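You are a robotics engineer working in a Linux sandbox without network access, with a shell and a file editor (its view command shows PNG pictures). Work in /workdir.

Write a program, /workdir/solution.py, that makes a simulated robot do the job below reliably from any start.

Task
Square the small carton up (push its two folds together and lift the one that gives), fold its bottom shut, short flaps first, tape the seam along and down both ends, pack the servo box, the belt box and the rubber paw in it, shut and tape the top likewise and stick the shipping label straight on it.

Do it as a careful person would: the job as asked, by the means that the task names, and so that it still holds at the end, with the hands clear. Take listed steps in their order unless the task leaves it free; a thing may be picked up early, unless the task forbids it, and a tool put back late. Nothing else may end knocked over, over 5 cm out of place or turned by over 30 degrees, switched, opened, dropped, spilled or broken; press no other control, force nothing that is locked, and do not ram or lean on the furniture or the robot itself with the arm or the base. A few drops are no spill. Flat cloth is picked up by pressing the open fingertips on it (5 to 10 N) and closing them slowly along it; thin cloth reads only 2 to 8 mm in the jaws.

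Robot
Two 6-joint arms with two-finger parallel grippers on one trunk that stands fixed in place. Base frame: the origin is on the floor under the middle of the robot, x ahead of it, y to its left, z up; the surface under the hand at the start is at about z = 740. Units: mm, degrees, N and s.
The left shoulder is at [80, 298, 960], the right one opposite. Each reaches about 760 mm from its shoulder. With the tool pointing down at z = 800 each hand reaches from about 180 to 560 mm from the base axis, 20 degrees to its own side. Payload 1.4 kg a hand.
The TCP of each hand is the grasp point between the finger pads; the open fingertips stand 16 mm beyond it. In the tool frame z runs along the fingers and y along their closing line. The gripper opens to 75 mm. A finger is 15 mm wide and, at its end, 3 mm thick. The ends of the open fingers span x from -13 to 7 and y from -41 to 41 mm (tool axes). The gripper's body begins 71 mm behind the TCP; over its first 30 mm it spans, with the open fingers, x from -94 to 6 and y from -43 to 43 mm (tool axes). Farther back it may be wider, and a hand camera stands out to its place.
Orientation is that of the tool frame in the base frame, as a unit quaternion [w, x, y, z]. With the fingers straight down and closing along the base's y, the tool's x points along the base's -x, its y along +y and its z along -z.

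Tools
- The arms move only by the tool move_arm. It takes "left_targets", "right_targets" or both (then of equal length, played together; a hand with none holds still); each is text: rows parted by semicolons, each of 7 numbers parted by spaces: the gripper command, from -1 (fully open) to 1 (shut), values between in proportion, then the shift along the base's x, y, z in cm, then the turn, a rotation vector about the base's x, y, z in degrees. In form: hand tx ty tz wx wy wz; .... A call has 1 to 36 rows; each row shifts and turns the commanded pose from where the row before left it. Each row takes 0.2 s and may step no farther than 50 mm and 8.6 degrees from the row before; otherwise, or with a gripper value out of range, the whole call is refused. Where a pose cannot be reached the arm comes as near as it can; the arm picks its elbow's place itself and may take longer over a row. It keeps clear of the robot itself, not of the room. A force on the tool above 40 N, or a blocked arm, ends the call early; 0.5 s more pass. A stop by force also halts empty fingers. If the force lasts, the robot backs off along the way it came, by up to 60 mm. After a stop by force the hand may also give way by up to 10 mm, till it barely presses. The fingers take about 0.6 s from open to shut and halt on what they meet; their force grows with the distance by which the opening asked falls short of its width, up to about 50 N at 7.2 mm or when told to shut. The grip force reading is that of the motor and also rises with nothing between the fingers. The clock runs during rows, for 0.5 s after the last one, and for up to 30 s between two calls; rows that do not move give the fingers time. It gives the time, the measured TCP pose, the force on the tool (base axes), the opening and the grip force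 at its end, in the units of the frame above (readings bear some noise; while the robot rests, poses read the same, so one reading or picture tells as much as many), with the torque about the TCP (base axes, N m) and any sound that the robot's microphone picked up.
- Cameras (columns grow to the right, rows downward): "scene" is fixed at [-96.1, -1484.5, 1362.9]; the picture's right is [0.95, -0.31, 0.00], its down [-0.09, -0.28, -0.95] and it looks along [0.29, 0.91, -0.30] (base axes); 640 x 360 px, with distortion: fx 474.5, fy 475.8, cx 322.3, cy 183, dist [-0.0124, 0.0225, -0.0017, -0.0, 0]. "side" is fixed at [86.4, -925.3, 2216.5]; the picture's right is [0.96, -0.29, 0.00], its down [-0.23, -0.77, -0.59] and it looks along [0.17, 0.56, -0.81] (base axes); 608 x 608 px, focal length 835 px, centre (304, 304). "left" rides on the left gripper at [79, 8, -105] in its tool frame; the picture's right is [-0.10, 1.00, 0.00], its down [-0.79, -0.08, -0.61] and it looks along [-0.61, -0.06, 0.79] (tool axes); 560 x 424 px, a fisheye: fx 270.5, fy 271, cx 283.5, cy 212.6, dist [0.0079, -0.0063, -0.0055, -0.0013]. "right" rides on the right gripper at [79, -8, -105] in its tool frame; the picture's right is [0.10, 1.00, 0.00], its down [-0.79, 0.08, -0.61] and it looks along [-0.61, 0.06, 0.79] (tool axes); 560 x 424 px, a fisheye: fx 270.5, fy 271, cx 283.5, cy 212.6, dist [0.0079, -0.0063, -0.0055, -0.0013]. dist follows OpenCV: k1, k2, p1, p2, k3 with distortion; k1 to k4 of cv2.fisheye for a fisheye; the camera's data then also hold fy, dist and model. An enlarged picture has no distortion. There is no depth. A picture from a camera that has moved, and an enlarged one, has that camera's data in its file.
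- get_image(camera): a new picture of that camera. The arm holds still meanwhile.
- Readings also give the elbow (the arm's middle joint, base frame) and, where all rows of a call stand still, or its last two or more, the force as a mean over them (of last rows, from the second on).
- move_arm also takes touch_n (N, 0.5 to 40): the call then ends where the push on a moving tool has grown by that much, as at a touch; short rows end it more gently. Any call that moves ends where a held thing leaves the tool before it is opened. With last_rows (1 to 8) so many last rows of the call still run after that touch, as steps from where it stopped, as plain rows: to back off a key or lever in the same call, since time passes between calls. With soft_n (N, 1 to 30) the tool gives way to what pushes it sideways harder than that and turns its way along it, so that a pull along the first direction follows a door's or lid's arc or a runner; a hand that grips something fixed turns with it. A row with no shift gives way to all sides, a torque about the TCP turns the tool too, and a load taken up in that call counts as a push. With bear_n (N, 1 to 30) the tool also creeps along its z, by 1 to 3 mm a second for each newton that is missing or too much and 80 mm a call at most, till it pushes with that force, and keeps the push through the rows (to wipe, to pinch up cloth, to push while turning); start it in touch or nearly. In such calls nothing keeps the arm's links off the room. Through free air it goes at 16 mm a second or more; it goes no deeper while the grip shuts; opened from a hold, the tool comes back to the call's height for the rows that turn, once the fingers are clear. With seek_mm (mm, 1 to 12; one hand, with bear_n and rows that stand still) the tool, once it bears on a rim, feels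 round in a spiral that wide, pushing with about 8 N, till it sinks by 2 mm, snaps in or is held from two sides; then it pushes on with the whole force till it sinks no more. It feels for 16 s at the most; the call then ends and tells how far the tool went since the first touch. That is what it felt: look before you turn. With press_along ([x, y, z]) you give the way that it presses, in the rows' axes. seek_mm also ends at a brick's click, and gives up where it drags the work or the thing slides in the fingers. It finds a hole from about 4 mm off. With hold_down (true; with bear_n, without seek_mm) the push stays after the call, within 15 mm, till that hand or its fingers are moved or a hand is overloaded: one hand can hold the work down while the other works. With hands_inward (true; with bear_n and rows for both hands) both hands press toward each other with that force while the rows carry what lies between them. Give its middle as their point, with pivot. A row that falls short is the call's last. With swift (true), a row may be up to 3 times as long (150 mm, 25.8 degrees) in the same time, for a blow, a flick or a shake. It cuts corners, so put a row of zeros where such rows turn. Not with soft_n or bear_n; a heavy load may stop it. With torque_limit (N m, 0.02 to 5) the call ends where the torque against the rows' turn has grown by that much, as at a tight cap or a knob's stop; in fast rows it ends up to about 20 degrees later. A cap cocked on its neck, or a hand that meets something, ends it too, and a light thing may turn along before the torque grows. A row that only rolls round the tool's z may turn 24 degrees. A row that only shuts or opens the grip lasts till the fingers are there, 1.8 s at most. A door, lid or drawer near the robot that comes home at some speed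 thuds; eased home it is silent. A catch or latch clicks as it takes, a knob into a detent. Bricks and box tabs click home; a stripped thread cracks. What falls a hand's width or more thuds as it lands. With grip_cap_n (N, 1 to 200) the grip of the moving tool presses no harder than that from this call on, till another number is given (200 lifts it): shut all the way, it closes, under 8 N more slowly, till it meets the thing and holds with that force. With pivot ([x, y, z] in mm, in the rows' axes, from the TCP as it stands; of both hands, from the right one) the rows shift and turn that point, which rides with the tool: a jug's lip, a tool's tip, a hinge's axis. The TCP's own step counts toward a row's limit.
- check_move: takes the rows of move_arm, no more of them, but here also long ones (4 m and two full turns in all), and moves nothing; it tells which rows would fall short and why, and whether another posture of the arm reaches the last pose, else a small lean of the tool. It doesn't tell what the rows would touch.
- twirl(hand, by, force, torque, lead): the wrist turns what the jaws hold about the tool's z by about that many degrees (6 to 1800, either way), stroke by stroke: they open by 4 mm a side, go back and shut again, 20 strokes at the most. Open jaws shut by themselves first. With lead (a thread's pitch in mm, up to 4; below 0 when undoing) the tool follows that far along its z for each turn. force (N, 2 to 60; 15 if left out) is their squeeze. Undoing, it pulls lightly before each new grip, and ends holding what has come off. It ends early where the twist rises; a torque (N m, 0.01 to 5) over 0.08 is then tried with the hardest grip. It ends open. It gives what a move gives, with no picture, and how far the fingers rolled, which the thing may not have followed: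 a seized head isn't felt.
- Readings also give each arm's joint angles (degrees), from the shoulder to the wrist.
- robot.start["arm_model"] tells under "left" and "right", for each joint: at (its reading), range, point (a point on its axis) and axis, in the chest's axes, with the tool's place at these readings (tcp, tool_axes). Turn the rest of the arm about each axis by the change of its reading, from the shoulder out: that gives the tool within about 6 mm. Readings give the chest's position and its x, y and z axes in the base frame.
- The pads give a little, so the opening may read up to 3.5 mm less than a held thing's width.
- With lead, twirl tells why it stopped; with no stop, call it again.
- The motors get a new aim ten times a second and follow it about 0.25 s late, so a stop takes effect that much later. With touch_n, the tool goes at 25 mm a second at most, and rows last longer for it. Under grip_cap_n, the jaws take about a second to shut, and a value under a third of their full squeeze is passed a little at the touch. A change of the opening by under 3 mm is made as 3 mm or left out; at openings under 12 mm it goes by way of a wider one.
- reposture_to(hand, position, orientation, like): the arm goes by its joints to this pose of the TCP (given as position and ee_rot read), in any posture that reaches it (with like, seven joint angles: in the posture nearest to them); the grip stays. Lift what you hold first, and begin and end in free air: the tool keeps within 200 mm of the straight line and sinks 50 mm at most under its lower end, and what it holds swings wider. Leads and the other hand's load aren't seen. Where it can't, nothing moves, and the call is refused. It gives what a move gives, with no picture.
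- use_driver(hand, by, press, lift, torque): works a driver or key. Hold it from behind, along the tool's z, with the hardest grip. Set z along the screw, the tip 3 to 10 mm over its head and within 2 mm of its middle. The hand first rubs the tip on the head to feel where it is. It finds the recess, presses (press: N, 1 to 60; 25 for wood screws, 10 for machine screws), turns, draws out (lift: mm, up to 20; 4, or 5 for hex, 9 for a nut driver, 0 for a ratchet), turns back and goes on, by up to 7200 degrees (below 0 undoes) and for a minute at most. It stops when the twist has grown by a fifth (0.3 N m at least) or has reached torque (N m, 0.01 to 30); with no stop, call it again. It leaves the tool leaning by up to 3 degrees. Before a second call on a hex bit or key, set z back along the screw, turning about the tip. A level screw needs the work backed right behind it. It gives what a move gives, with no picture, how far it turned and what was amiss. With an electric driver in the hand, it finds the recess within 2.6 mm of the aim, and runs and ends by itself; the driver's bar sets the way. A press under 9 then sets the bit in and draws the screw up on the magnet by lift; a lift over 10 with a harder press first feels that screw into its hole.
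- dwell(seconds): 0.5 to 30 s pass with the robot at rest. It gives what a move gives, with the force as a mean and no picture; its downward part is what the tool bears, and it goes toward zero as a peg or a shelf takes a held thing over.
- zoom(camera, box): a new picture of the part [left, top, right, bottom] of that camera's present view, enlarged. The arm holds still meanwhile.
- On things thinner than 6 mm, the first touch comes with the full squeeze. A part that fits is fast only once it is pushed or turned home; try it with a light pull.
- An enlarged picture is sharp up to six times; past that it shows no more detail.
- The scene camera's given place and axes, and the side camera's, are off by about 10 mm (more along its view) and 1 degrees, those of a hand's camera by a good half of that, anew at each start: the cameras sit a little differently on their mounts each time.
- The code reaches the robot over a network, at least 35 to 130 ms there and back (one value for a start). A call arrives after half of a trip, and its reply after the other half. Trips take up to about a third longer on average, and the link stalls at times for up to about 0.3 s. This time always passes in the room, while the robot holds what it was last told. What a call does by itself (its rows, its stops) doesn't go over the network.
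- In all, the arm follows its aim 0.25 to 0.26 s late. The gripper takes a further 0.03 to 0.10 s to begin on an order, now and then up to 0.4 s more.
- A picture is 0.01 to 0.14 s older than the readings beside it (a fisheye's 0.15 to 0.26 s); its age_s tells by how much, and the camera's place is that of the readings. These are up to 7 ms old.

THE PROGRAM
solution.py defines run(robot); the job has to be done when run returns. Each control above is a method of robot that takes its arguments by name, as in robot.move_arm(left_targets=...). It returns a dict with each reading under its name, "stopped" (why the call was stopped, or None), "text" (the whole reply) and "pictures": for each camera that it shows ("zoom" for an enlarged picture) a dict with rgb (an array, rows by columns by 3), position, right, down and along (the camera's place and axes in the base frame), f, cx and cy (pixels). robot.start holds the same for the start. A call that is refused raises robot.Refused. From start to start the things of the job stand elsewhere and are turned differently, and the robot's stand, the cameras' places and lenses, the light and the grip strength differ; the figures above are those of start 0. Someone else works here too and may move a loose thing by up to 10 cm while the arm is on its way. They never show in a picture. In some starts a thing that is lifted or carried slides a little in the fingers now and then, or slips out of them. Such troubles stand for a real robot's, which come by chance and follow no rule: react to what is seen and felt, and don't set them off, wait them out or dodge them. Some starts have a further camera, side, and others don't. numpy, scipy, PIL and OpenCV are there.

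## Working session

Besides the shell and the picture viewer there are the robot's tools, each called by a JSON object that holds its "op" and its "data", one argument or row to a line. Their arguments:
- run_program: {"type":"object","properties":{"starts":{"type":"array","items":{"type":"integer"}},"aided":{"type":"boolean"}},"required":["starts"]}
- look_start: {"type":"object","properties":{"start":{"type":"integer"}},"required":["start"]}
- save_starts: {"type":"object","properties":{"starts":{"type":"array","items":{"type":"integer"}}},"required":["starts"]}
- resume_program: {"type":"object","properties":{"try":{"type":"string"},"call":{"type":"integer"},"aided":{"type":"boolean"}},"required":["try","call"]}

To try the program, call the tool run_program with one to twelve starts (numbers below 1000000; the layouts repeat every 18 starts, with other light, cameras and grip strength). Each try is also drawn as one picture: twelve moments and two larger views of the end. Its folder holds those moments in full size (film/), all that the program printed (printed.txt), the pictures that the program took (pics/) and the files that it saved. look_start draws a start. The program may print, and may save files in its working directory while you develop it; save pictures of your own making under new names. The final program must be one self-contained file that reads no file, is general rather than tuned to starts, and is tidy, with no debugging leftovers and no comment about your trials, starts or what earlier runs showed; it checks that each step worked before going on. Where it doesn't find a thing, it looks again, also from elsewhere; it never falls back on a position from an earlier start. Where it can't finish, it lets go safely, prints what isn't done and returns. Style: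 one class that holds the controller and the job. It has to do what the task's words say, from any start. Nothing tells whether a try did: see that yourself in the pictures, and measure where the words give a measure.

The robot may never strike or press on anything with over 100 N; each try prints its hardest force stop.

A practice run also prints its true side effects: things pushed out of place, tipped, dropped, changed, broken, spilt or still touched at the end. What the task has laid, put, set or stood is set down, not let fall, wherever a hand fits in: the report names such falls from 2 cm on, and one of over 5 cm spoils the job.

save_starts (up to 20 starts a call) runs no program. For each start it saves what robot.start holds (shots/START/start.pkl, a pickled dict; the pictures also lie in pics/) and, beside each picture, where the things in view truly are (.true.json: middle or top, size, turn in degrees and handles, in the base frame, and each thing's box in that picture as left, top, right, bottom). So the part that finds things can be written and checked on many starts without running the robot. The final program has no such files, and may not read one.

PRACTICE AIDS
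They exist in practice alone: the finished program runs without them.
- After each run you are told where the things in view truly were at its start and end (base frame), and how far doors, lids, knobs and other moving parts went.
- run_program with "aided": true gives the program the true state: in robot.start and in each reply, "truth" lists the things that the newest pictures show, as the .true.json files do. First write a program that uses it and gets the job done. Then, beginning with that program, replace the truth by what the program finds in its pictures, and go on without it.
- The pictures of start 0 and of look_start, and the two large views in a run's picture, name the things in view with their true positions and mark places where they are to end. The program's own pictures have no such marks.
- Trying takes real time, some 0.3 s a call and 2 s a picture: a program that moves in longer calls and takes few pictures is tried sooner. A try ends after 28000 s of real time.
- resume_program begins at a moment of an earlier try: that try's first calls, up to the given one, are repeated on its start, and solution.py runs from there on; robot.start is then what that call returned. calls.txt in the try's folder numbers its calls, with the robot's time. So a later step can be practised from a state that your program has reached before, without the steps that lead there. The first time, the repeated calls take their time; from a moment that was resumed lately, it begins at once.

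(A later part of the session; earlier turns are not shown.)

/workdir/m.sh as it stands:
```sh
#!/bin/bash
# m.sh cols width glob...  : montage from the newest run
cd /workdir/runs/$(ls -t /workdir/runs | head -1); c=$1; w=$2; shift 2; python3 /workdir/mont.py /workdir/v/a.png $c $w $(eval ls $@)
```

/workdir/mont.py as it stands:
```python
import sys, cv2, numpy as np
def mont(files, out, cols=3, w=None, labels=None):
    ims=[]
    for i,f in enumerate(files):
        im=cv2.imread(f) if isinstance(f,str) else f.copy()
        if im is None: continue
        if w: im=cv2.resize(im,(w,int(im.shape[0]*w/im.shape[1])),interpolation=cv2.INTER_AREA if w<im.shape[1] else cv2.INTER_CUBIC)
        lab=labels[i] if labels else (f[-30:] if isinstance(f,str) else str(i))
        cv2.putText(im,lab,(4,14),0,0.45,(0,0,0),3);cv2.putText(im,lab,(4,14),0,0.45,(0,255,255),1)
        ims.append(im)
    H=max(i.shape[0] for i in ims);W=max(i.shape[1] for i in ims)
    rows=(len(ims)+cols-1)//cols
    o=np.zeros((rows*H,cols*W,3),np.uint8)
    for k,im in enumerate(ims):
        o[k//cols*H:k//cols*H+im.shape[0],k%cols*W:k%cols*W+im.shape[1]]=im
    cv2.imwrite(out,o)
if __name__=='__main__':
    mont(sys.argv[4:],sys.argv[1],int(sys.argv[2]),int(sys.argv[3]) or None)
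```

```bash
cd /workdir && cat lib.py
```

```text
import numpy as np, json, time, pickle, cv2
from scipy.spatial.transform import Rotation as Rot
np.set_printoptions(precision=1, suppress=True, linewidth=200)
def V(*a): return np.array(a, float)
def unit(v): v=np.asarray(v,float); return v/np.linalg.norm(v)
def rot(axis, deg): return Rot.from_rotvec(unit(axis)*np.radians(deg)).as_matrix()
def Rz(d): return rot((0,0,1),d)
def Ry(d): return rot((0,1,0),d)
def Rx(d): return rot((1,0,0),d)
def q2R(q): return Rot.from_quat([q[1],q[2],q[3],q[0]]).as_matrix()
def rv(R): return np.degrees(Rot.from_matrix(R).as_rotvec())
def fromrv(v): return Rot.from_rotvec(np.radians(v)).as_matrix()
DOWN=np.diag([-1.,1,-1])
def frame(z,x):
    z=unit(z); x=unit(np.asarray(x,float)-z*np.dot(x,z)); return np.column_stack([x,np.cross(z,x),z])
class Kin:
    def __init__(s,model,chest=(0,0,960)):
        idx=[0,1,3,4,5,6]
        s.at=np.array(model['at'])[idx]; s.rng=np.array(model['range'])[idx]
        s.pt=np.array(model['point'])[idx]+chest; s.ax=np.array([unit(model['axis'][i]) for i in idx])
        s.tcp=np.array(model['tcp'])+chest; u,_,v=np.linalg.svd(np.array(model['tool_axes']).T); s.R=u@v
    def fk(s,q,full=False):
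        R=np.eye(3); t=np.zeros(3); P=[];A=[]
        for i in range(6):
            p=R@s.pt[i]+t; a=R@s.ax[i]; P.append(p);A.append(a)
            M=Rot.from_rotvec(a*np.radians(q[i]-s.at[i])).as_matrix()
            R=M@R; t=M@(t-p)+p
        if full: return R@s.tcp+t, R@s.R, np.array(P), np.array(A)
        return R@s.tcp+t, R@s.R
    def ik(s,p,R,q0=None):
        q=np.array(s.at if q0 is None else q0,float)
        for it in range(60):
            pc,Rc,P,A=s.fk(q,True)
            e=np.r_[p-pc,Rot.from_matrix(R@Rc.T).as_rotvec()*200]
            if np.abs(e).max()<0.05: break
            J=np.vstack([np.cross(A,pc-P).T,A.T*200])
            d=np.degrees(np.linalg.solve(J.T@J+25*np.eye(6),J.T@e)); d*=min(1,20/np.abs(d).max())
            q=q+d
        return q,np.abs(e).max(),np.minimum(q-s.rng[:,0],s.rng[:,1]-q).min()
class Dev:
    def __init__(s,robot,cal=0):
        s.K=Calib()
        if cal in CAL: s.K.x={h:np.array(x) for h,x in CAL[cal].items()}
        s.r=robot; s.last=robot.start; s.log=[]; s.truth={}
        if 'right_position' not in s.last: s.last=robot.dwell(seconds=0.5)
        s.cmd={h:s.pose(h) for h in ('left','right')}
        if CMD0: s.cmd={h:s.K.true(h,np.array(c[0]),Rot.from_matrix(c[1]).as_matrix()) for h,c in CMD0.items()}
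        s.g={h:float(np.clip(1-2*s.last[h+'_width']/75,-1,1)) for h in ('left','right')}
        for h in s.g:
            if s.last[h+'_finger_force']>8: s.g[h]=1.0
        s.n=0
        s.upd(robot.start)
    def upd(s,r):
        for t in r.get('truth') or []: s.truth[t['name'].replace('small carton ','')]=t
    def pose(s,h): return s.K.true(h,np.array(s.last[h+'_position'],float), q2R(s.last[h+'_ee_rot']))
    def tip(s,h): p,R=s.pose(h); return p+16*R[:,2]
    def settle(s,h,p,R,n=2,tag=''):
        for _ in range(n):
            a,B=s.pose(h); c,D=s.cmd[h]; s.go(h,c+(p-a),R@B.T@D,tag=tag)
    def q(s,h): return np.array(s.last[h+'_joint angles'])[[0,1,3,4,5,6]]
    def show(s,tag='',hs=('left','right')):
        r=s.last; o=f"{tag} t={r['time']}"
        for h in hs:
            p,R=s.pose(h); c=s.cmd[h]
            o+=f" | {h[0]} p{p} e{p-c[0]} er{rv(R@c[1].T)} F{np.array(r[h+'_wrist_force'])} w{r[h+'_width']}"
        if r['stopped']: o+=' STOP '+str(r['stopped'])
        for k in r:
            if 'sound' in k or 'hear' in k or 'micro' in k: o+=f' {k}:{r[k]}'
        print(o)
    def brief(s,hs=('left','right')):
        print('    ',*[f"{h[0]} tip{np.round(s.tip(h)).astype(int)} e{np.round(s.pose(h)[0]-s.cmd[h][0]).astype(int)} F{np.round(s.last[h+'_wrist_force']).astype(int)}" for h in hs])
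    def sync(s,h): s.cmd[h]=s.pose(h)
    def path(s,L=None,R=None,v=40,w=8,tag='',**kw):
        """waypoints (p,R,g) per hand, same count; None entries keep."""
        hs={h:x for h,x in (('left',L),('right',R)) if x is not None}
        n=len(next(iter(hs.values()))); rows={h:[] for h in hs}
        cur={h:(s.cmd[h][0],s.cmd[h][1],s.g[h]) for h in hs}
        for i in range(n):
            tg={}
            for h in hs:
                wp=list(hs[h][i])+[None]*2
                tg[h]=tuple(cur[h][k] if wp[k] is None else wp[k] for k in range(3))
            m=max(1,*[int(np.ceil(max(np.linalg.norm(tg[h][0]-cur[h][0])/v,np.linalg.norm(rv(tg[h][1]@cur[h][1].T))/w)-1e-6)) for h in hs])
            for h in hs:
                d=(tg[h][0]-cur[h][0])/m; a=rv(tg[h][1]@cur[h][1].T)/m
                rows[h]+=[(tg[h][2],d,a)]*m
                cur[h]=tg[h]
        N=len(next(iter(rows.values())))
        for h in hs:
            p,Rm=s.cmd[h]
            for j,(g,d,a) in enumerate(rows[h]):
                p=p+d; Rm=fromrv(a)@Rm; q,m=ik(h,p,Rm)
                if m<-0.5: raise RuntimeError(f'unreachable {tag} {h} row {j}/{N} p={p} q={q} m={m:.1f}')
        for k in range(0,N,36):
            args={}
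            for h in hs:
                p,Rm=s.cmd[h]; a0,B0=s.K.read(h,p,Rm); txt=[]
                for g,d,a in rows[h][k:k+36]:
                    p=p+d; Rm=fromrv(a)@Rm; a1,B1=s.K.read(h,p,Rm)
                    txt.append('%.3f %.4f %.4f %.4f %.4f %.4f %.4f'%(g,*((a1-a0)/10),*rv(B1@B0.T))); a0,B0=a1,B1
                args[h+'_targets']=';'.join(txt)
            s.last=s.r.move_arm(**args,**kw); s.n+=1
            for h in hs:
                p,Rm=s.cmd[h]
                for g,d,a in rows[h][k:k+36]: p=p+d; Rm=fromrv(a)@Rm; s.g[h]=g
                s.cmd[h]=(p,Rm)
            with open('log.pkl','ab') as f: pickle.dump((tag,{h:s.K.read(h,*s.cmd[h]) for h in s.cmd},{k:v for k,v in s.last.items() if k not in ('pictures','truth')}),f)
            if 'out of reach' in s.last['text']:
                s.last['stopped']=s.last['stopped'] or [l for l in s.last['text'].split('\n') if 'out of reach' in l][0]
            if s.last['stopped']:
                s.show(tag,hs)
                for h in hs: s.sync(h)
                if 'out of reach' in s.last['text']: raise SystemExit
                return s.last
        if tag: s.show(tag,hs)
        return s.last
    def jpath(s,L=None,R=None,v=45,w=8,**kw):
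        hs={h:x for h,x in (('left',L),('right',R)) if x is not None}; out={h:[] for h in hs}
        cur={h:(ik(h,*s.cmd[h])[0],s.g[h]) for h in hs}
        for i in range(len(next(iter(hs.values())))):
            tg={}
            for h in hs:
                wp=hs[h][i]
                if wp is None: tg[h]=cur[h]; continue
                q,m=ik(h,wp[0],wp[1]); assert m>-0.5,(h,wp[0],q,m)
                tg[h]=(q,cur[h][1] if len(wp)<3 or wp[2] is None else wp[2])
            n=1
            while True:
                P={h:[fk(h,cur[h][0]+(tg[h][0]-cur[h][0])*k/n)[:2] for k in range(n+1)] for h in hs}
                if all(np.linalg.norm(a[0]-b[0])<v and np.linalg.norm(rv(a[1]@b[1].T))<w for h in hs for a,b in zip(P[h],P[h][1:])): break
                n+=1
            for h in hs: out[h]+=[(*x,tg[h][1]) for x in P[h][1:]]
            cur=tg
        return s.path(L=out.get('left'),R=out.get('right'),v=v,w=w,**kw)
    def go(s,h,p=None,R=None,g=None,**kw):
        p=None if p is None else np.array(p,float)
        return s.path(**{h[0].upper():[(p,R,g)]},**kw)
    def by(s,h,d,**kw): return s.go(h,s.cmd[h][0]+d,**kw)
    def grip(s,h,g,**kw): return s.path(**{h[0].upper():[(None,None,g)]},**kw)
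    def wait(s,t=0.5,tag=''):
        s.last=s.r.dwell(seconds=t); s.n+=1
        if tag: s.show(tag)
    def pic(s,cam,name=None):
        r=s.r.get_image(camera=cam); s.upd(r); s.n+=1; p=r['pictures'][cam]; s.save(p,name,r); return p
    def save(s,p,name,r):
        if name:
            cv2.imwrite(name+'.png',p['rgb'][:,:,::-1])
            pickle.dump(dict(pic=p,read={k:v for k,v in s.last.items() if k not in('pictures','truth')},truth=r.get('truth')),open(name+'.pkl','wb'))
    def zoom(s,cam,box,name=None):
        W,H={'scene':(640,360),'side':(608,608)}.get(cam,(560,424)); b=np.array(box,float)
        b[[0,2]]+=max(0,-b[0])-max(0,b[2]-W); b[[1,3]]+=max(0,-b[1])-max(0,b[3]-H); box=np.clip(b,0,[W,H,W,H])
        r=s.r.zoom(camera=cam,box=[int(b) for b in box]); s.upd(r); s.n+=1; p=r['pictures']['zoom']; s.save(p,name,r); return p
    def angles(s,tag=''):
        T=s.truth; g=lambda k: T[k]['now'] if k in T else '?'; c=T.get('small carton',{})
        print(tag,'walls L/R/B',g('left wall'),g('right wall'),g('back wall'),*[f"| {e[0]} LRFB "+' '.join(str(g(f'{w} {e} flap')) for w in ('left','right','front','back')) for e in ('bottom','top')],'|',c.get('centre'),c.get('yaw'),c.get('tilt'),'call',s.n)

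TIP=16
def tipto(p,R): return np.asarray(p,float)-TIP*R[:,2]
class Frame:
    def __init__(s,o,yaw): s.o=np.array(o,float); s.R=Rz(yaw)
    def p(s,*a): return s.o+s.R@np.array(a,float)
    def d(s,*a): return s.R@np.array(a,float)
    def inv(s,p): return s.R.T@(np.asarray(p)-s.o)
def sind(a): return np.sin(np.radians(a))
def cosd(a): return np.cos(np.radians(a))
L1,L2,OFF,D4,D6,DX=264.0,252.25,13.76,74.0,166.3,44.0
QR=np.array([[-148,173],[-88,118],[2,175],[-88,88],[2,178],[-118,118.]])
def ik(h,p,R):
    """analytic IK -> (q, margin deg)"""
    sg=1 if h=='right' else -1
    w=np.asarray(p,float)-D6*R[:,2]-DX*R[:,0]-V(60,-300*sg,960)
    yaw=np.arctan2(w[1],w[0]); er=V(np.cos(yaw),np.sin(yaw),0); et=V(-er[1],er[0],0); z=R[:,2]
    pitch=np.degrees(np.arctan2(z@er,z[2]))%360
    u=sind(pitch)*er+cosd(pitch)*V(0,0,1)
    w1=w-D4*u; r=w1@er-20; hh=w1[2]; dd=np.hypot(r,hh)
    c=(dd*dd-L1*L1-L2*L2)/(2*L1*L2); over=max(0,abs(c)-1); e=np.degrees(np.arccos(np.clip(c,-1,1)))
    q2=np.degrees(np.arctan2(r,hh)-np.arctan2(L2*sind(e),L1+L2*cosd(e))); q3=e+OFF
    q4=pitch-q2-q3; s5=np.degrees(np.arcsin(np.clip(z@et,-1,1)))
    a5=np.cross(u,et)
    q6=np.degrees(np.arctan2(np.cross(-a5,R[:,0])@z,-a5@R[:,0]))
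    q=V(sg*np.degrees(yaw),q2,q3,q4,90-sg*s5,sg*q6)
    m=np.minimum(q-QR[:,0],QR[:,1]-q); m[2]=min(m[2],e-8)
    return q,m.min()-over*500

def lean(R,h,p,deg):
    """tilt the tool so that it points further away from its arm's base"""
    e=unit(V(p[0]-60,p[1]-(300 if h=='left' else -300),0))
    return rot(np.cross(e,V(0,0,1)),deg)@R
class Cam:
    def __init__(s,pic):
        s.p=np.array(pic['position'],float); u,_,v=np.linalg.svd(np.column_stack([pic['right'],pic['down'],pic['along']])); s.R=u@v
        s.f=np.array([pic['f'],pic.get('fy',pic['f'])],float); s.c=np.array([pic['cx'],pic['cy']],float)
        s.model=pic.get('model'); s.k=np.array(pic.get('dist',[0]*5),float); s.rgb=pic.get('rgb')
    def pix(s,X):
        X=np.atleast_2d(X)
        if s.model=='fisheye':
            r=np.hypot(X[:,0],X[:,1])+1e-9; t=np.arctan2(r,X[:,2]); t2=t*t; k=s.k
            u=X[:,:2]*(t*(1+t2*(k[0]+t2*(k[1]+t2*(k[2]+t2*k[3]))))/r)[:,None]
        else:
            u=X[:,:2]/X[:,2:]
            if s.model=='radial':
                x,y=u.T; r2=x*x+y*y; k=s.k; g=1+r2*(k[0]+r2*(k[1]+r2*k[4]))
                u=np.column_stack([x*g+2*k[2]*x*y+k[3]*(r2+2*x*x),y*g+k[2]*(r2+2*y*y)+2*k[3]*x*y])
        return u*s.f+s.c
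    def proj(s,P): return s.pix((np.atleast_2d(P)-s.p)@s.R)
    def bearing(s,uv):
        u=(np.atleast_2d(uv)-s.c)/s.f
        if s.model=='fisheye':
            rd=np.hypot(*u.T)+1e-9; t=rd.copy(); k=s.k
            for _ in range(8): t2=t*t; t=rd/(1+t2*(k[0]+t2*(k[1]+t2*(k[2]+t2*k[3]))))
            return np.column_stack([u*(np.sin(t)/rd)[:,None],np.cos(t)])
        if s.model=='radial': u=cv2.undistortPoints(u.reshape(-1,1,2),np.eye(3),s.k).reshape(-1,2)
        X=np.column_stack([u,np.ones(len(u))]); return X/np.linalg.norm(X,axis=1)[:,None]
    def ray(s,uv): return s.bearing(uv)@s.R.T
    def onz(s,uv,z):
        d=s.ray(uv); return s.p+d*((z-s.p[2])/d[:,2])[:,None]
    def ortho(s,o,ex,ey,nx,ny):
        i,j=np.meshgrid(np.arange(nx),np.arange(ny)); P=np.asarray(o)+i.reshape(-1,1)*np.asarray(ex)+j.reshape(-1,1)*np.asarray(ey)
        uv=s.proj(P).astype(np.float32).reshape(ny,nx,2); return cv2.remap(s.rgb,uv[...,0],uv[...,1],cv2.INTER_CUBIC)
def fk(h,q):
    sg=1 if h=='right' else -1; Z=V(0,0,1)
    er=V(cosd(sg*q[0]),sind(sg*q[0]),0); et=V(-er[1],er[0],0); arm=lambda a: sind(a)*er+cosd(a)*Z
    P0=V(60,-300*sg,960); P1=P0+20*er; P2=P1+L1*arm(q[1]); P3=P2+L2*arm(q[1]+q[2]-OFF); u=arm(q[1]+q[2]+q[3]); P4=P3+D4*u
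    a5=np.cross(u,et); s5=sg*(90-q[4]); z=cosd(s5)*u+sind(s5)*et; x=-a5*cosd(sg*q[5])-np.cross(z,a5)*sind(sg*q[5])
    return P4+D6*z+DX*x,np.column_stack([x,np.cross(z,x),z]),np.array([P0,P1,P2,P3,P4,P4]),np.array([sg*Z,et,et,et,-sg*a5,sg*z])
SAG=np.array([0,0.04,0.12,0.35,1.0,0])
def sag(h,q):
    p,R,P,A=fk(h,q)
    ms=[(1.0,(P[1]+P[2])/2,1),(1.0,(P[2]+P[3])/2,2),(0.4,P[3],3),(0.35,P[4],4),(0.8,p+R@V(-44,0,-100),5)]
    return SAG*np.array([sum(m*9.81e-3*np.cross(x-P[j],V(0,0,-1))@A[j] for m,x,k in ms if k>=j) for j in range(6)])
class Calib:
    def __init__(s): s.x={h:np.zeros(12) for h in ('left','right')}
    def true(s,h,p,R):
        q=ik(h,p,R)[0]; a,B=fk(h,q)[:2]; c,D=fk(h,q+s.x[h][:6]+sag(h,q))[:2]
        return c+(p-a),D@B.T@R
    def read(s,h,p,R):
        a,B=p,R
        for _ in range(2):
            c,D=s.true(h,a,B); a=a+(p-c); B=R@D.T@B
        return a,B
    def campose(s,h,p,R,cp,cR):
        P,Q=s.true(h,p,R); x=s.x[h]
        return P+Q@(R.T@(cp-p)+x[6:9]),Q@fromrv(x[9:])@R.T@cR
    def cam(s,h,pic,read):
        c=Cam(pic); c.h=h; c.raw=(np.array(read[h+'_position'],float),q2R(read[h+'_ee_rot']),c.p,c.R); c.p,c.R=s.campose(h,*c.raw); return c
    def tracks(s,cams):
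        sift=cv2.SIFT_create(2000,contrastThreshold=0.012); F=[]
        for c in cams:
            k,de=sift.detectAndCompute(cv2.cvtColor(c.rgb,cv2.COLOR_RGB2GRAY),None); uv=np.array([p.pt for p in k])-0.25
            b=c.bearing(uv); ok=b[:,2]>0.45
            F.append((uv[ok],np.sqrt(de/de.sum(1,keepdims=True))[ok],b[ok]))
        par={}
        def find(a):
            while par.setdefault(a,a)!=a: a=par[a]
            return a
        for i in range(len(cams)):
            for j in range(i):
                U,W=F[i][2]@cams[i].R.T,F[j][2]@cams[j].R.T; t=unit(cams[i].p-cams[j].p)
                S=F[i][1]@F[j][1].T; S[np.abs(np.cross(t,U)@W.T)>0.15]=0
                b=S.argmax(1); a=np.arange(len(b)); best=S[a,b]; mutual=S.argmax(0)[b]==a; S[a,b]=0
                ok=mutual&(1-best<0.6*(1-S.max(1)))&(np.linalg.norm(F[i][0]-F[j][0][b],axis=1)>3)
                a,b=a[ok],b[ok]
                if len(a)<12: continue
                u,v=F[i][2][a],F[j][2][b]
                E,inl=cv2.findEssentialMat(u[:,:2]/u[:,2:],v[:,:2]/v[:,2:],np.eye(3),cv2.RANSAC,0.999,1.0/270)
                if E is None or inl.sum()<12: continue
                for x,y in zip(a[inl.ravel()>0],b[inl.ravel()>0]): par[find((i,x))]=find((j,y))
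        T={}
        for a in list(par): T.setdefault(find(a),[]).append(a)
        return [[(i,F[i][0][k]) for i,k in t] for t in T.values() if len({i for i,k in t})==len(t)]
    def solve(s,cams,T=None,table=True):
        T=T or s.tracks(cams); n=len(cams); hs=('left','right')
        ci=np.array([i for t in T for i,_ in t]); pi=np.array([k for k,t in enumerate(T) for _ in t]); UV=np.array([uv for t in T for _,uv in t])
        B=np.zeros((len(UV),3))
        for i,c in enumerate(cams): B[ci==i]=c.bearing(UV[ci==i])
        prior=1/np.r_[[1.5]*6,[4,4,6],[0.35]*3]**2; slack=1/np.r_[[0.6]*3,[np.radians(0.09)]*3]**2; m=len(T); noise=0.4
        for it,scale in enumerate([15]*3+[6]*3+[2.5]*3+[1.0]*9):
            R=np.array([c.R for c in cams]); p=np.array([c.p for c in cams])
            if it%3==0 and it<12:
                d=np.einsum('nij,nj->ni',R[ci],B); Q=np.eye(3)-d[:,:,None]*d[:,None,:]
                A=np.zeros((m,3,3)); b=np.zeros((m,3)); np.add.at(A,pi,Q); np.add.at(b,pi,np.einsum('nij,nj->ni',Q,p[ci]))
                X=np.linalg.solve(A+1e-9*np.eye(3),b[...,None])[...,0]
                dist=np.linalg.norm(X[pi]-p[ci],axis=1); good=np.ones(m,bool)
                good[pi[(((X[pi]-p[ci])*d).sum(1)<0.95*dist)|(dist<120)|(dist>4000)]]=False
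            dv=X[pi]-p[ci]; Y=np.einsum('ni,nij->nj',dv,R[ci]); r=cams[0].pix(Y)-cams[0].pix(B)
            Jy=np.stack([(cams[0].pix(Y+e*1e-3)-cams[0].pix(Y))/1e-3 for e in np.eye(3)],2)
            JX=np.einsum('nak,njk->naj',Jy,R[ci]); Jc=np.concatenate([-JX,np.cross(JX,dv[:,None,:])],2)
            w=good[pi]/(1+(r**2).sum(1)/scale**2)/max(noise,scale/3)**2
            U=np.zeros((n,6,6)); gc=np.zeros((n,6)); H=np.zeros((m,3,3)); gx=np.zeros((m,3))
            np.add.at(U,ci,np.einsum('n,nai,naj->nij',w,Jc,Jc)); np.add.at(gc,ci,np.einsum('n,nai,na->ni',w,Jc,r))
            np.add.at(H,pi,np.einsum('n,nai,naj->nij',w,JX,JX)); np.add.at(gx,pi,np.einsum('n,nai,na->ni',w,JX,r))
            H=H*(1+1e-4*np.eye(3))+1e-7*np.eye(3)
            if table and it>=12:
                if it==12:
                    sure=good&(np.linalg.inv(H)[:,2,2]<1.5**2); lv=np.arange(728,752,0.25)
                    near=np.exp(-0.5*((X[sure,2][:,None]-lv)/1.5)**2).sum(0); level=lv[near.argmax()]; flat=sure&(np.abs(X[:,2]-level)<3); s.level=level,flat.sum()
                H[flat,2,2]+=0.25; gx[flat,2]+=0.25*(X[flat,2]-740)
            Hi=np.linalg.inv(H); W=np.zeros((n,6,m,3)); W[ci,:,pi,:]=np.einsum('n,nai,naj->nij',w,Jc,JX)
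            WH=np.einsum('aikj,kjl->aikl',W,Hi).reshape(6*n,-1); W=W.reshape(6*n,-1)
            S=np.zeros((6*n+24,6*n+24)); g=np.zeros(6*n+24); S[:6*n,:6*n]=-WH@W.T; g[:6*n]=gc.ravel()-WH@gx.ravel()
            for i,c in enumerate(cams):
                S[6*i:6*i+6,6*i:6*i+6]+=U[i]; mp,mR=s.campose(c.h,*c.raw); _,Rt,P,A=fk(c.h,ik(c.h,*c.raw[:2])[0]); k=6*n+12*hs.index(c.h)
                J=np.zeros((6,6*n+24)); J[:,6*i:6*i+6]=np.eye(6)
                J[:,k:k+6]=-np.radians(np.vstack([np.cross(A,mp-P).T,A.T])); J[:3,k+6:k+9]=-Rt; J[3:,k+9:k+12]=-np.radians(Rt)
                S+=J.T@(slack[:,None]*J); g+=J.T@(slack*np.r_[c.p-mp,np.radians(rv(c.R@mR.T))])
            S[6*n:,6*n:]+=np.diag(np.tile(prior,2)); g[6*n:]+=np.tile(prior,2)*np.r_[s.x['left'],s.x['right']]
            dc=-np.linalg.solve(S,g); X=X-np.einsum('kij,kj->ki',Hi,gx+(W.T@dc[:6*n]).reshape(-1,3))
            for i,c in enumerate(cams): c.p=c.p+dc[6*i:6*i+3]; c.R=Rot.from_rotvec(dc[6*i+3:6*i+6]).as_matrix()@c.R
            for k,h in enumerate(hs): s.x[h]=s.x[h]+dc[6*n+12*k:6*n+12*k+12]
        e=np.hypot(*r.T); s.X=X; s.sure=good&(Hi[:,2,2]<2); s.cov=np.linalg.inv(S)[6*n:,6*n:]
        s.count=np.bincount(ci[(e<1)&good[pi]],minlength=n)
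        return T

CAL={0:{'left': [0.6,0.4,-0.9,1.2,2.55,-0.78,5.71,-0.04,-11.0,-0.31,0.05,0.11], 'right': [0.36,0.1,-0.7,0.45,0.27,1.67,0.71,4.0,-4.0,-0.41,-0.24,0.0]}}

KP=np.array([80,80,80,11.5,11.5,11.5])
def loaded(h,p,R,F,at=None,M=(0,0,0)):
    """command pose that makes the tool at (p,R) exert force F (N) at point `at`"""
    q=ik(h,p,R)[0]; a,B,P,A=fk(h,q); at=p if at is None else at
    tau=np.cross(A,at-P)@np.asarray(F,float)/1000+A@np.asarray(M,float)
    c,D=fk(h,q+np.degrees(tau/KP))[:2]
    return c+(p-a),D@B.T@R
class Tool:
    """a point of a hand, driven in a local frame with a force feed-forward"""
    def __init__(s,d,h,C,R,off,g): s.d=d; s.h=h; s.C=C; s.R=R; s.off=np.array(off,float); s.g=g; s.bias=np.zeros(3)
    def wp(s,x,y,z,F=(0,0,0),R=None,g=None):
        R=s.R if R is None else R; P=s.C.p(x,y,z); s.aim=V(x,y,z)
        return (*loaded(s.h,P+s.C.d(*s.bias)-R@s.off,R,s.C.d(*F),P),s.g if g is None else g)
    def go(s,*a,F=(0,0,0),R=None,g=None,**kw): return s.d.path(**{s.h[0].upper():[s.wp(*a,F,R,g)]},**kw)
    def at(s): p,R=s.d.pose(s.h); return s.C.inv(p+R@s.off)
    def F(s): return s.C.R.T@np.array(s.d.last[s.h+'_wrist_force'])
    def servo(s,a,b,n,axes=(0,0,1),gain=0.8,say=False):
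        for k in range(n):
            s.go(*(np.array(a,float)+(np.array(b,float)-a)*(k+1)/n),v=10); e=s.aim-s.at(); s.bias+=gain*e*np.array(axes)
            if say: print('     ',s.at(),s.bias)
def lowfinger(R): return V(0,-np.sign(R[2,1])*39,16)
def body(d):
    """frame of the standing carton from truth: x along x_c, origin on the table under its middle"""
    T=d.truth; P=lambda k: np.array(T[k]['centre'],float); t=T['small carton']
    if 'back wall' in T: c=(np.array(t['centre'])+P('back wall'))/2
    else: c=np.array(t['centre'])+Rz(t['yaw'])@V(0,76,0)
    return Frame((c[0]-2,c[1],740),t['yaw'])
```

{"op": "resume_program", "data": {
  "try": "035_start0",
  "call": 72,
  "aided": true
}}

```text
start 0: the program ran to its end; ended at 179 s after 30 calls; force stops 0; side effects: parcel right is still touched; parcel left bottom is still touched; parcel right bottom is still touched; picture: runs/036_start0/film.png
truly, at the start (base frame, mm): small carton middle [419.0, -71.0, 742.0], turned -84.0 degrees; servo box middle [389.0, 236.0, 764.0], turned 114.0 degrees; small carton inside top [377.0, -75.0, 818.0], turned -84.0 degrees; belt box middle [294.0, 255.0, 761.0], turned 109.0 degrees; rubber paw middle [350.0, 333.0, 764.0], turned -69.0 degrees; shipping label middle [541.0, 209.0, 815.0], turned -98.0 degrees; order board middle [335.0, 271.0, 744.0], turned 111.0 degrees; small carton left bottom flap middle [334.0, -45.0, 748.0], turned to 0.0 degrees (shut 90.0, open 0.0); small carton front bottom flap middle [333.0, -80.0, 742.0], turned to 0.0 degrees (shut 90.0, open 0.0); small carton left wall middle [416.0, -36.0, 748.0], turned to 2.0 degrees (shut 90.0, open 0.0); small carton back bottom flap middle [348.0, -229.0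, 751.0], turned to 0.0 degrees (shut 90.0, open 0.0); label feeder middle [567.0, 205.0, 777.0], turned -98.0 degrees; small carton right bottom flap middle [356.0, -264.0, 744.0], turned to -0.0 degrees (shut 90.0, open 0.0); small carton back wall middle [434.0, -221.0, 751.0], turned to 178.0 degrees (shut 90.0, open 0.0); small carton left top flap middle [498.0, -28.0, 748.0], turned to 0.0 degrees (shut 90.0, open 0.0); small carton front top flap middle [505.0, -63.0, 742.0], turned to 0.0 degrees (shut 90.0, open 0.0)
truly, at the end (base frame, mm): small carton middle [347.0, 10.0, 872.0], turned -81.0 degrees; servo box middle [389.0, 236.0, 764.0], turned 114.0 degrees; belt box middle [294.0, 255.0, 761.0], turned 109.0 degrees; rubber paw middle [350.0, 333.0, 764.0], turned -69.0 degrees; shipping label middle [541.0, 209.0, 815.0], turned -98.0 degrees; small carton left bottom flap middle [407.0, 123.0, 945.0], turned to 7.4 degrees (shut 90.0, open 0.0); small carton right bottom flap middle [440.0, -87.0, 961.0], turned to 8.3 degrees (shut 90.0, open 0.0); small carton right wall middle [441.0, -99.0, 880.0], turned to 82.4 degrees (shut 90.0, open 0.0); small carton front bottom flap middle [347.0, 16.0, 958.0], turned to 0.5 degrees (shut 90.0, open 0.0); small carton left wall middle [407.0, 122.0, 863.0], turned to 82.4 degrees (shut 90.0, open 0.0); small carton right top flap middle [441.0, -105.0, 798.0], turned to -0.1 degrees (shut 90.0, open 0.0); small carton back bottom flap middle [500.0, 20.0, 958.0], turned to -0.2 degrees (shut 90.0, open 0.0); small carton back wall middle [500.0, 14.0, 872.0], turned to 97.6 degrees (shut 90.0, open 0.0); small carton front top flap middle [350.0, 4.0, 786.0], turned to 4.3 degrees (shut 90.0, open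 0.0); small carton left top flap middle [407.0, 116.0, 781.0], turned to 0.0 degrees (shut 90.0, open 0.0); small carton back top flap middle [500.0, 7.0, 786.0], turned to 0.4 degrees (shut 90.0, open 0.0)
truly, parts that move: small carton left bottom flap turns from 90 (shut) to 0 (open) degrees: 0 at the start, -1.4 to 10.2 on the way, 7.4 at the end; small carton front bottom flap turns from 90 (shut) to 0 (open) degrees: 0 at the start, -0.1 to 0.6 on the way, 0.5 at the end; small carton left wall turns from 90 (shut) to 0 (open) degrees: 2 at the start, 2 to 89.8 on the way, 82.4 at the end; small carton back bottom flap turns from 90 (shut) to 0 (open) degrees: 0 at the start, -0.6 to 0.6 on the way, -0.2 at the end; small carton right bottom flap turns from 90 (shut) to 0 (open) degrees: -0 at the start, -0.9 to 20.9 on the way, 8.3 at the end; small carton back wall turns from 90 (shut) to 0 (open) degrees: 178 at the start, 89.5 to 178 on the way, 97.6 at the end; small carton left top flap turns from 90 (shut) to 0 (open) degrees: 0 at the start, 0 to 0 on the way, 0 at the end; small carton front top flap turns from 90 (shut) to 0 (open) degrees: 0 at the start, 0 to 6.3 on the way, 4.3 at the end
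a0 walls L/R/B 82.5 82.5 97.5 | b LRFB 1.3 -0.9 0.5 0.6 | t LRFB 0.0 -0.1 ? 0.0 | [307.0, -24.0, 864.0] -130.0 90 call 4
     l tip[329 196 944] e[-1 -4 10] F[-2  0  0] r tip[ 335 -329  988] e[-1  1  3] F[1 0 2]
[357.5 -80.  740. ]
[-111.7    0.9  206. ]
2.6
a1 walls L/R/B 84.0 84.0 96.0 | b LRFB -1.2 -0.9 0.6 0.6 | t LRFB 0.0 -0.1 3.9 0.3 | [337.0, -13.0, 864.0] -86.0 89 call 9
     l tip[371 103 966] e[ 1 -7 19] F[ 0 -1  8] r tip[ 334 -330  989] e[-2  0  3] F[2 0 0]
[112.3   0.7 208. ]
b30 walls L/R/B 84.0 84.0 96.0 | b LRFB -1.2 7.2 0.5 0.6 | t LRFB 0.0 -0.1 3.8 0.3 | [338.0, -13.0, 864.0] -85.0 89 call 12
     l tip[371 103 966] e[ 1 -7 19] F[ 0 -1  7] r tip[ 391 -117  966] e[ -2 -11   7] F[ 1 -2  2]
   back to 1.4
b60 walls L/R/B 84.4 84.4 95.6 | b LRFB 0.7 20.7 0.5 0.6 | t LRFB 0.0 -0.1 3.8 0.3 | [341.0, -9.0, 867.0] -84.0 90 call 16
     l tip[372 107 966] e[ 2 -4 18] F[-1  1  6] r tip[ 393 -100  953] e[  1 -16  12] F[-1 -5  4]
   back to 7.3
b90 walls L/R/B 83.7 83.7 96.3 | b LRFB 0.5 20.2 0.5 0.3 | t LRFB 0.0 -0.1 4.1 0.3 | [344.0, -1.0, 864.0] -82.0 90 call 20
     l tip[372 113 965] e[ 3  2 18] F[0 0 6] r tip[ 395 -100  927] e[  3 -25  13] F[ 0 -8  5]
   back to 8.2
b115 walls L/R/B 81.9 81.9 98.1 | b LRFB 1.8 8.3 0.5 -0.2 | t LRFB 0.0 -0.1 3.9 0.3 | [348.0, 6.0, 864.0] -81.0 90 call 24
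     l tip[372 117 965] e[ 3  6 18] F[0 1 6] r tip[ 395 -101  905] e[  2 -23  15] F[ 1 -6  8]
   back to 8.3
b140 walls L/R/B 81.6 81.6 98.4 | b LRFB 2.2 8.3 0.5 -0.2 | t LRFB 0.0 -0.1 4.1 0.3 | [349.0, 9.0, 864.0] -80.0 90 call 28
     l tip[373 119 965] e[ 3  8 18] F[-2  2  7] r tip[396 -98 904] e[ 3 -9 34] F[ 2 -5 15]
   back to 8.3
```

View /workdir/runs/036_start0/film.png

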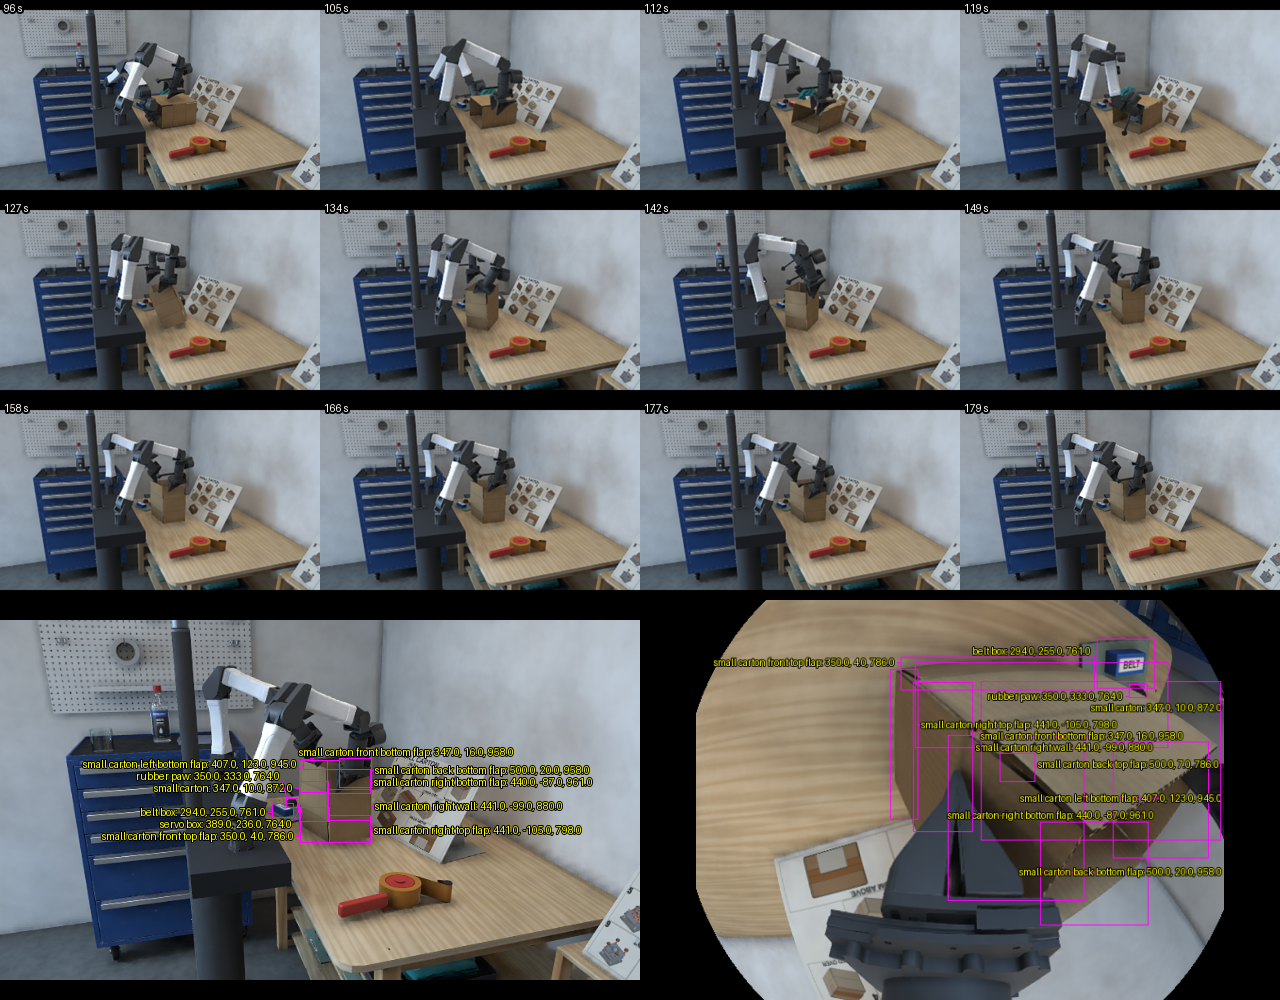

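```bash
cd /workdir && ./m.sh 3 520 '*.png'; ls runs/036_start0
```

```text
a0.pkl
a0.png
a1.pkl
a1.png
b115.pkl
b115.png
b140.pkl
b140.png
b30.pkl
b30.png
b60.pkl
b60.png
b90.pkl
b90.png
calls.txt
film
film.png
log.pkl
pics
printed.txt
solution.py
```

View /workdir/v/a.png

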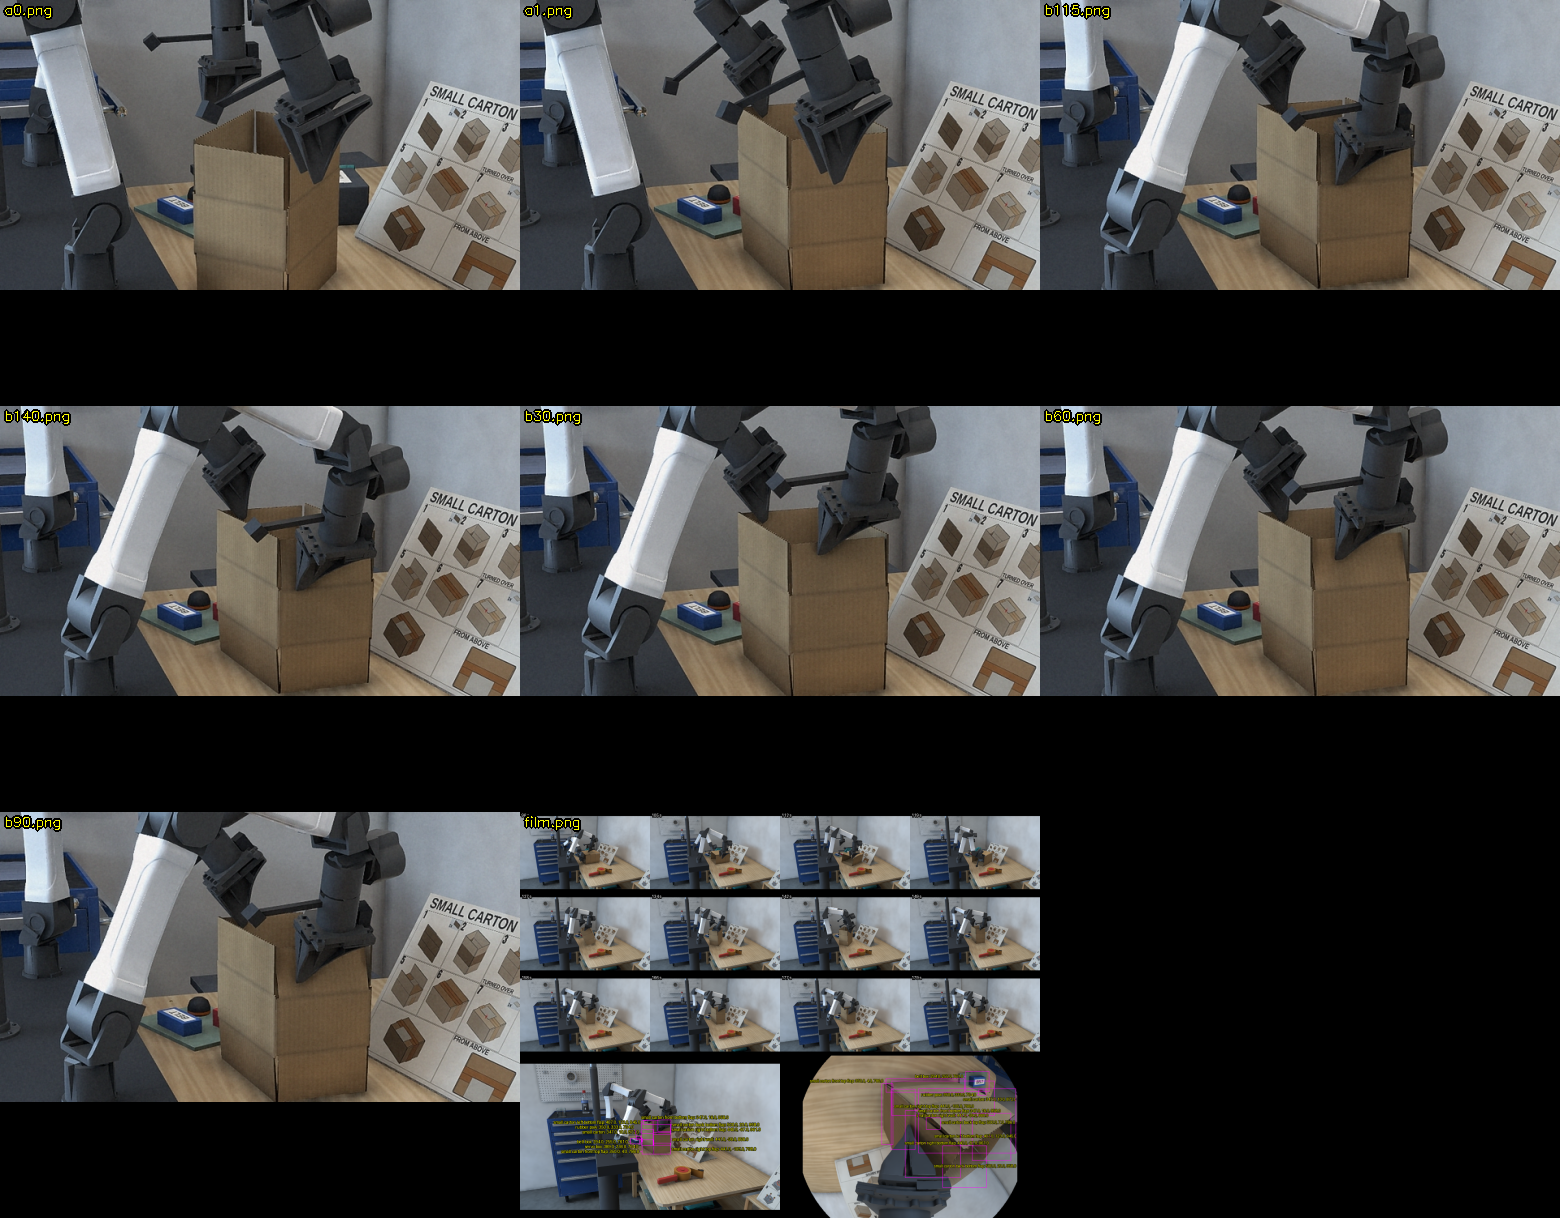

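```bash
cd /workdir && cat mk.py dry.py geo.py && sed -n 70,90p runs/036_start0/calls.txt | cut -c1-150
```

```text
"""mk.py exp.py [RUN [call]] : solution.py = lib + exp; with RUN the commanded poses at that call are embedded"""
import sys,pickle,glob
pre='CMD0=None\n'
if len(sys.argv)>2:
    run=glob.glob(f'/workdir/runs/{sys.argv[2]}*')[0]; calls=[l.split() for l in open(run+'/calls.txt') if l[0].isdigit()]
    n=int(sys.argv[3]) if len(sys.argv)>3 else int(calls[-1][0]); t=[float(c[1]) for c in calls if int(c[0])==n][0]; L=[]
    with open(run+'/log.pkl','rb') as f:
        while True:
            try: L.append(pickle.load(f))
            except EOFError: break
    e=[x for x in L if x[2]['time']<=t+0.15][-1]; c=e[1]
    if e[2]['stopped']: print('note: stopped at that call')
    pre='CMD0=%r\n'%{h:(c[h][0].round(2).tolist(),c[h][1].round(5).tolist()) for h in c}
    pickle.dump(dict(read=e[2],cmd=c),open('/tmp/from.pk','wb')); print('resume',run[-10:],'call',n)
open('/workdir/solution.py','w').write(pre+open('/workdir/lib.py').read()+'\n'+open(sys.argv[1]).read())
"""dry run of solution.py on a mock robot (perfect tracking) to catch IK / syntax errors"""
import sys, os, pickle, json, glob, runpy, io, contextlib, numpy as np
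from scipy.spatial.transform import Rotation as Rot
S=int(sys.argv[1]) if len(sys.argv)>1 and sys.argv[1].isdigit() else 0
FROM=[a for a in sys.argv if a.endswith('.pkl')]; TRACE=[]
class Mock:
    class Refused(Exception): pass
    def __init__(s):
        s.start=pickle.load(open(f'/workdir/shots/{S}/start.pkl','rb')); T={}
        for f in glob.glob(f'/workdir/shots/{S}/pics/*.true.json'):
            for t in json.load(open(f))['things']: T[t['name']]=t
        
        if FROM:
            o=pickle.load(open('/workdir/runs/'+FROM[0],'rb')); s.start.update(o['read']); T.update({t['name']:t for t in o['truth']})
            f=pickle.load(open('/tmp/from.pk','rb'))
            for h,(p,R) in f['cmd'].items(): q=Rot.from_matrix(R).as_quat(); s.start[h+'_position']=list(p); s.start[h+'_ee_rot']=[q[3],*q[:3]]
        s.start['truth']=list(T.values()); s.r=dict(s.start); s.r['stopped']=None; s.t=0
    def out(s): s.r['time']=round(s.t,1); s.r['text']=''; return dict(s.r)
    def move_arm(s,**k):
        step={'left':[],'right':[]}
        for h in ('left','right'):
            if h+'_targets' not in k: continue
            rows=np.array([[float(x) for x in r.split()] for r in k[h+'_targets'].split(';')]); assert len(rows)<=36
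            p=np.array(s.r[h+'_position'],float); q=s.r[h+'_ee_rot']; R=Rot.from_quat([*q[1:],q[0]]); m=3 if k.get('swift') else 1
            for r in rows:
                assert np.linalg.norm(r[1:4])<=5*m and np.linalg.norm(r[4:])<=8.6*m,r
                p=p+r[1:4]*10; R=Rot.from_rotvec(np.radians(r[4:]))*R; step[h].append((p,R.as_matrix(),(1-r[0])*37.5))
            q=R.as_quat(); s.r[h+'_position']=list(p); s.r[h+'_ee_rot']=[q[3],*q[:3]]; s.r[h+'_width']=(1-r[0])*37.5
        for i in range(len(rows)):
            TRACE.append((len({t[0] for t in TRACE})-(i>0),{h:step[h][i] if step[h] else (np.array(s.r[h+'_position'],float),Rot.from_quat([*s.r[h+'_ee_rot'][1:],s.r[h+'_ee_rot'][0]]).as_matrix(),s.r[h+'_width']) for h in step}))
        s.t+=0.2*len(rows)+0.5; return s.out()
    def dwell(s,seconds): s.t+=seconds; o=s.out(); o['left_mean force']=o['right_mean force']=[0,0,0]; return o
    def get_image(s,camera): return dict(pictures={camera:s.start['pictures'][camera]},truth=s.start['truth'])
    def zoom(s,camera,box): return dict(pictures={'zoom':s.start['pictures'][camera]},truth=s.start['truth'])
os.makedirs('/tmp/dry',exist_ok=True); os.chdir('/tmp/dry'); m=Mock(); buf=io.StringIO()
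try:
    with contextlib.redirect_stdout(buf): runpy.run_path('/workdir/solution.py')['run'](m)
    print('dry ok, t=%.0f'%m.t)
except Exception as e:
    import traceback; tb=traceback.extract_tb(e.__traceback__)
    print('DRY FAIL',repr(e)); [print('  ',f.lineno,f.line[:150]) for f in tb if f.filename.endswith('solution.py')]
if '-v' in sys.argv: print(buf.getvalue())
pickle.dump(TRACE,open('/tmp/dry/trace.pk','wb'))
if '-g' in sys.argv:
    exec(open('/workdir/geo.py').read()); res={}
    for c,T in TRACE:
        A={h:arm_spheres(h,*T[h]) for h in T}; r=(gap(A['left'][0],A['right'][0]),*[(A[h][0][:,2]-A[h][0][:,3]).min()-740 for h in T],*[A[h][1] for h in T],min(boxgap(A[h][0],*BEAM) for h in T))
        res[c]=np.minimum(res.get(c,r),r)
    print('call: armgap lowL lowR marginL marginR beam'); print(' | '.join('%d: %d %d %d %d %d %d'%(c,*r) for c,r in res.items()))
"""offline geometry: spheres for arm/hand, boxes for things, ortho drawings"""
exec(open('/workdir/lib.py').read())
from scipy.spatial.distance import cdist
def hand_spheres(h,w):
    S=[]
    for z in np.linspace(14,-68,13):
        t=16-z; lo=np.interp(t,[0,16,87],[-4,-13,-94]); th=np.interp(t,[0,25,70,87],[3,7,20,20])
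        for x in np.linspace(lo+th/2,7-th/2,max(2,int((7-lo)/9))):
            for sg in (1,-1): S.append((x,sg*(w/2+th/2),z,th/2))
    for x in np.linspace(-80,-8,6):
        for y in np.linspace(-30,30,4): S.append((x,y,-86,15))
    for z in (-110,-130): S.append((-44,0,z,32))
    cy=8 if h=='left' else -8
    for x in (0,20,40,60): S.append((x,cy*x/79,-112,9))
    S.append((84,cy,-112,17))
    return np.array(S,float)
def arm_spheres(h,p,R,w=75):
    q,m=ik(h,p,R); _,_,P,A=fk(h,q); S=hand_spheres(h,w); S=np.c_[p+S[:,:3]@R.T,S[:,3]]
    E=[]
    for a,b,r in ((P[1],P[2],38),(P[2],P[3],36),(P[3],P[4],40)):
        for t in np.linspace(0,1,max(2,int(np.linalg.norm(b-a)/25))): E.append([*(a+(b-a)*t),r])
    E.append([*(P[4]+45*A[4]*(-1 if h=='right' else 1)),35])
    return np.vstack([S,E]),m,q
BEAM=(V(60,0,821),np.eye(3),V(200,800,72))
def gap(A,B): return (cdist(A[:,:3],B[:,:3])-A[:,3:]-B[:,3]).min()
def boxgap(S,c,R,size):
    d=np.abs((S[:,:3]-c)@R)-np.array(size)/2
    return (np.linalg.norm(np.maximum(d,0),axis=1)+np.minimum(d.max(1),0)-S[:,3]).min()
def gun_spheres(p,Q):
    """p = place of G origin (table level), Q = G axes"""
    S=[(x,-15,29,15) for x in np.linspace(-145,-30,9)]+[(142,-50,z,12) for z in (12,29,46)]+[(131,-28,z,5) for z in (8,29,50)]
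    S+=[(35+34*cosd(a),11+34*sind(a),z,20) for a in range(0,360,30) for z in (22,38)]
    S+=[(x,-15-(x+10)*0.2,4,14) for x in np.linspace(-10,125,8)]
    S=np.array(S,float); return np.c_[p+S[:,:3]@Q.T,S[:,3]]
def draw(frames,name='/workdir/v/g.png',k=0.42):
    """frames: list of (spheres list, boxes list)"""
    out=[]
    for sph,boxes in frames:
        col=[]
        for ax,(u0,v0),(W,H) in (((1,0),(520,720),(1100,760)),((1,2),(520,1330),(1100,620))):
            im=np.full((int(H*k),int(W*k),3),255,np.uint8); px=lambda P:(int((u0-P[ax[0]])*k),int((v0-P[ax[1]])*k))
            if ax[1]==2: cv2.line(im,px(V(0,600,740)),px(V(0,-600,740)),(0,0,0))
            for c,R,size in boxes:
                C=[c+R@(V(i,j,l)*size/2) for i in(-1,1) for j in(-1,1) for l in(-1,1)]
                for a in range(8):
                    for b in (1,2,4):
                        if not a&b: cv2.line(im,px(C[a]),px(C[a|b]),(30,110,170))
            for S,c in zip(sph,((200,60,0),(0,0,200),(0,150,0))):
                for s in S: cv2.circle(im,px(s),max(1,int(s[3]*k)),c,1)
            col.append(im)
        out.append(np.vstack(col))
    n=min(4,len(out)); out+=[out[0]*0+255]*(-len(out)%n)
    cv2.imwrite(name,np.vstack([np.hstack(out[i:i+n]) for i in range(0,len(out),n)]))
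70 132.7 s move_arm
71 132.9 s zoom
72 134.5 s dwell
73 135.7 s move_arm
74 137.2 s move_arm
75 139.9 s move_arm
76 140.0 s zoom
77 141.9 s move_arm
78 143.6 s move_arm
79 144.8 s move_arm
80 147.5 s move_arm
81 147.6 s zoom
82 149.5 s move_arm
83 151.8 s move_arm
84 151.9 s zoom
85 153.7 s move_arm
86 153.9 s zoom
87 157.8 s move_arm
88 157.9 s zoom
89 159.8 s move_arm
90 159.9 s zoom
```

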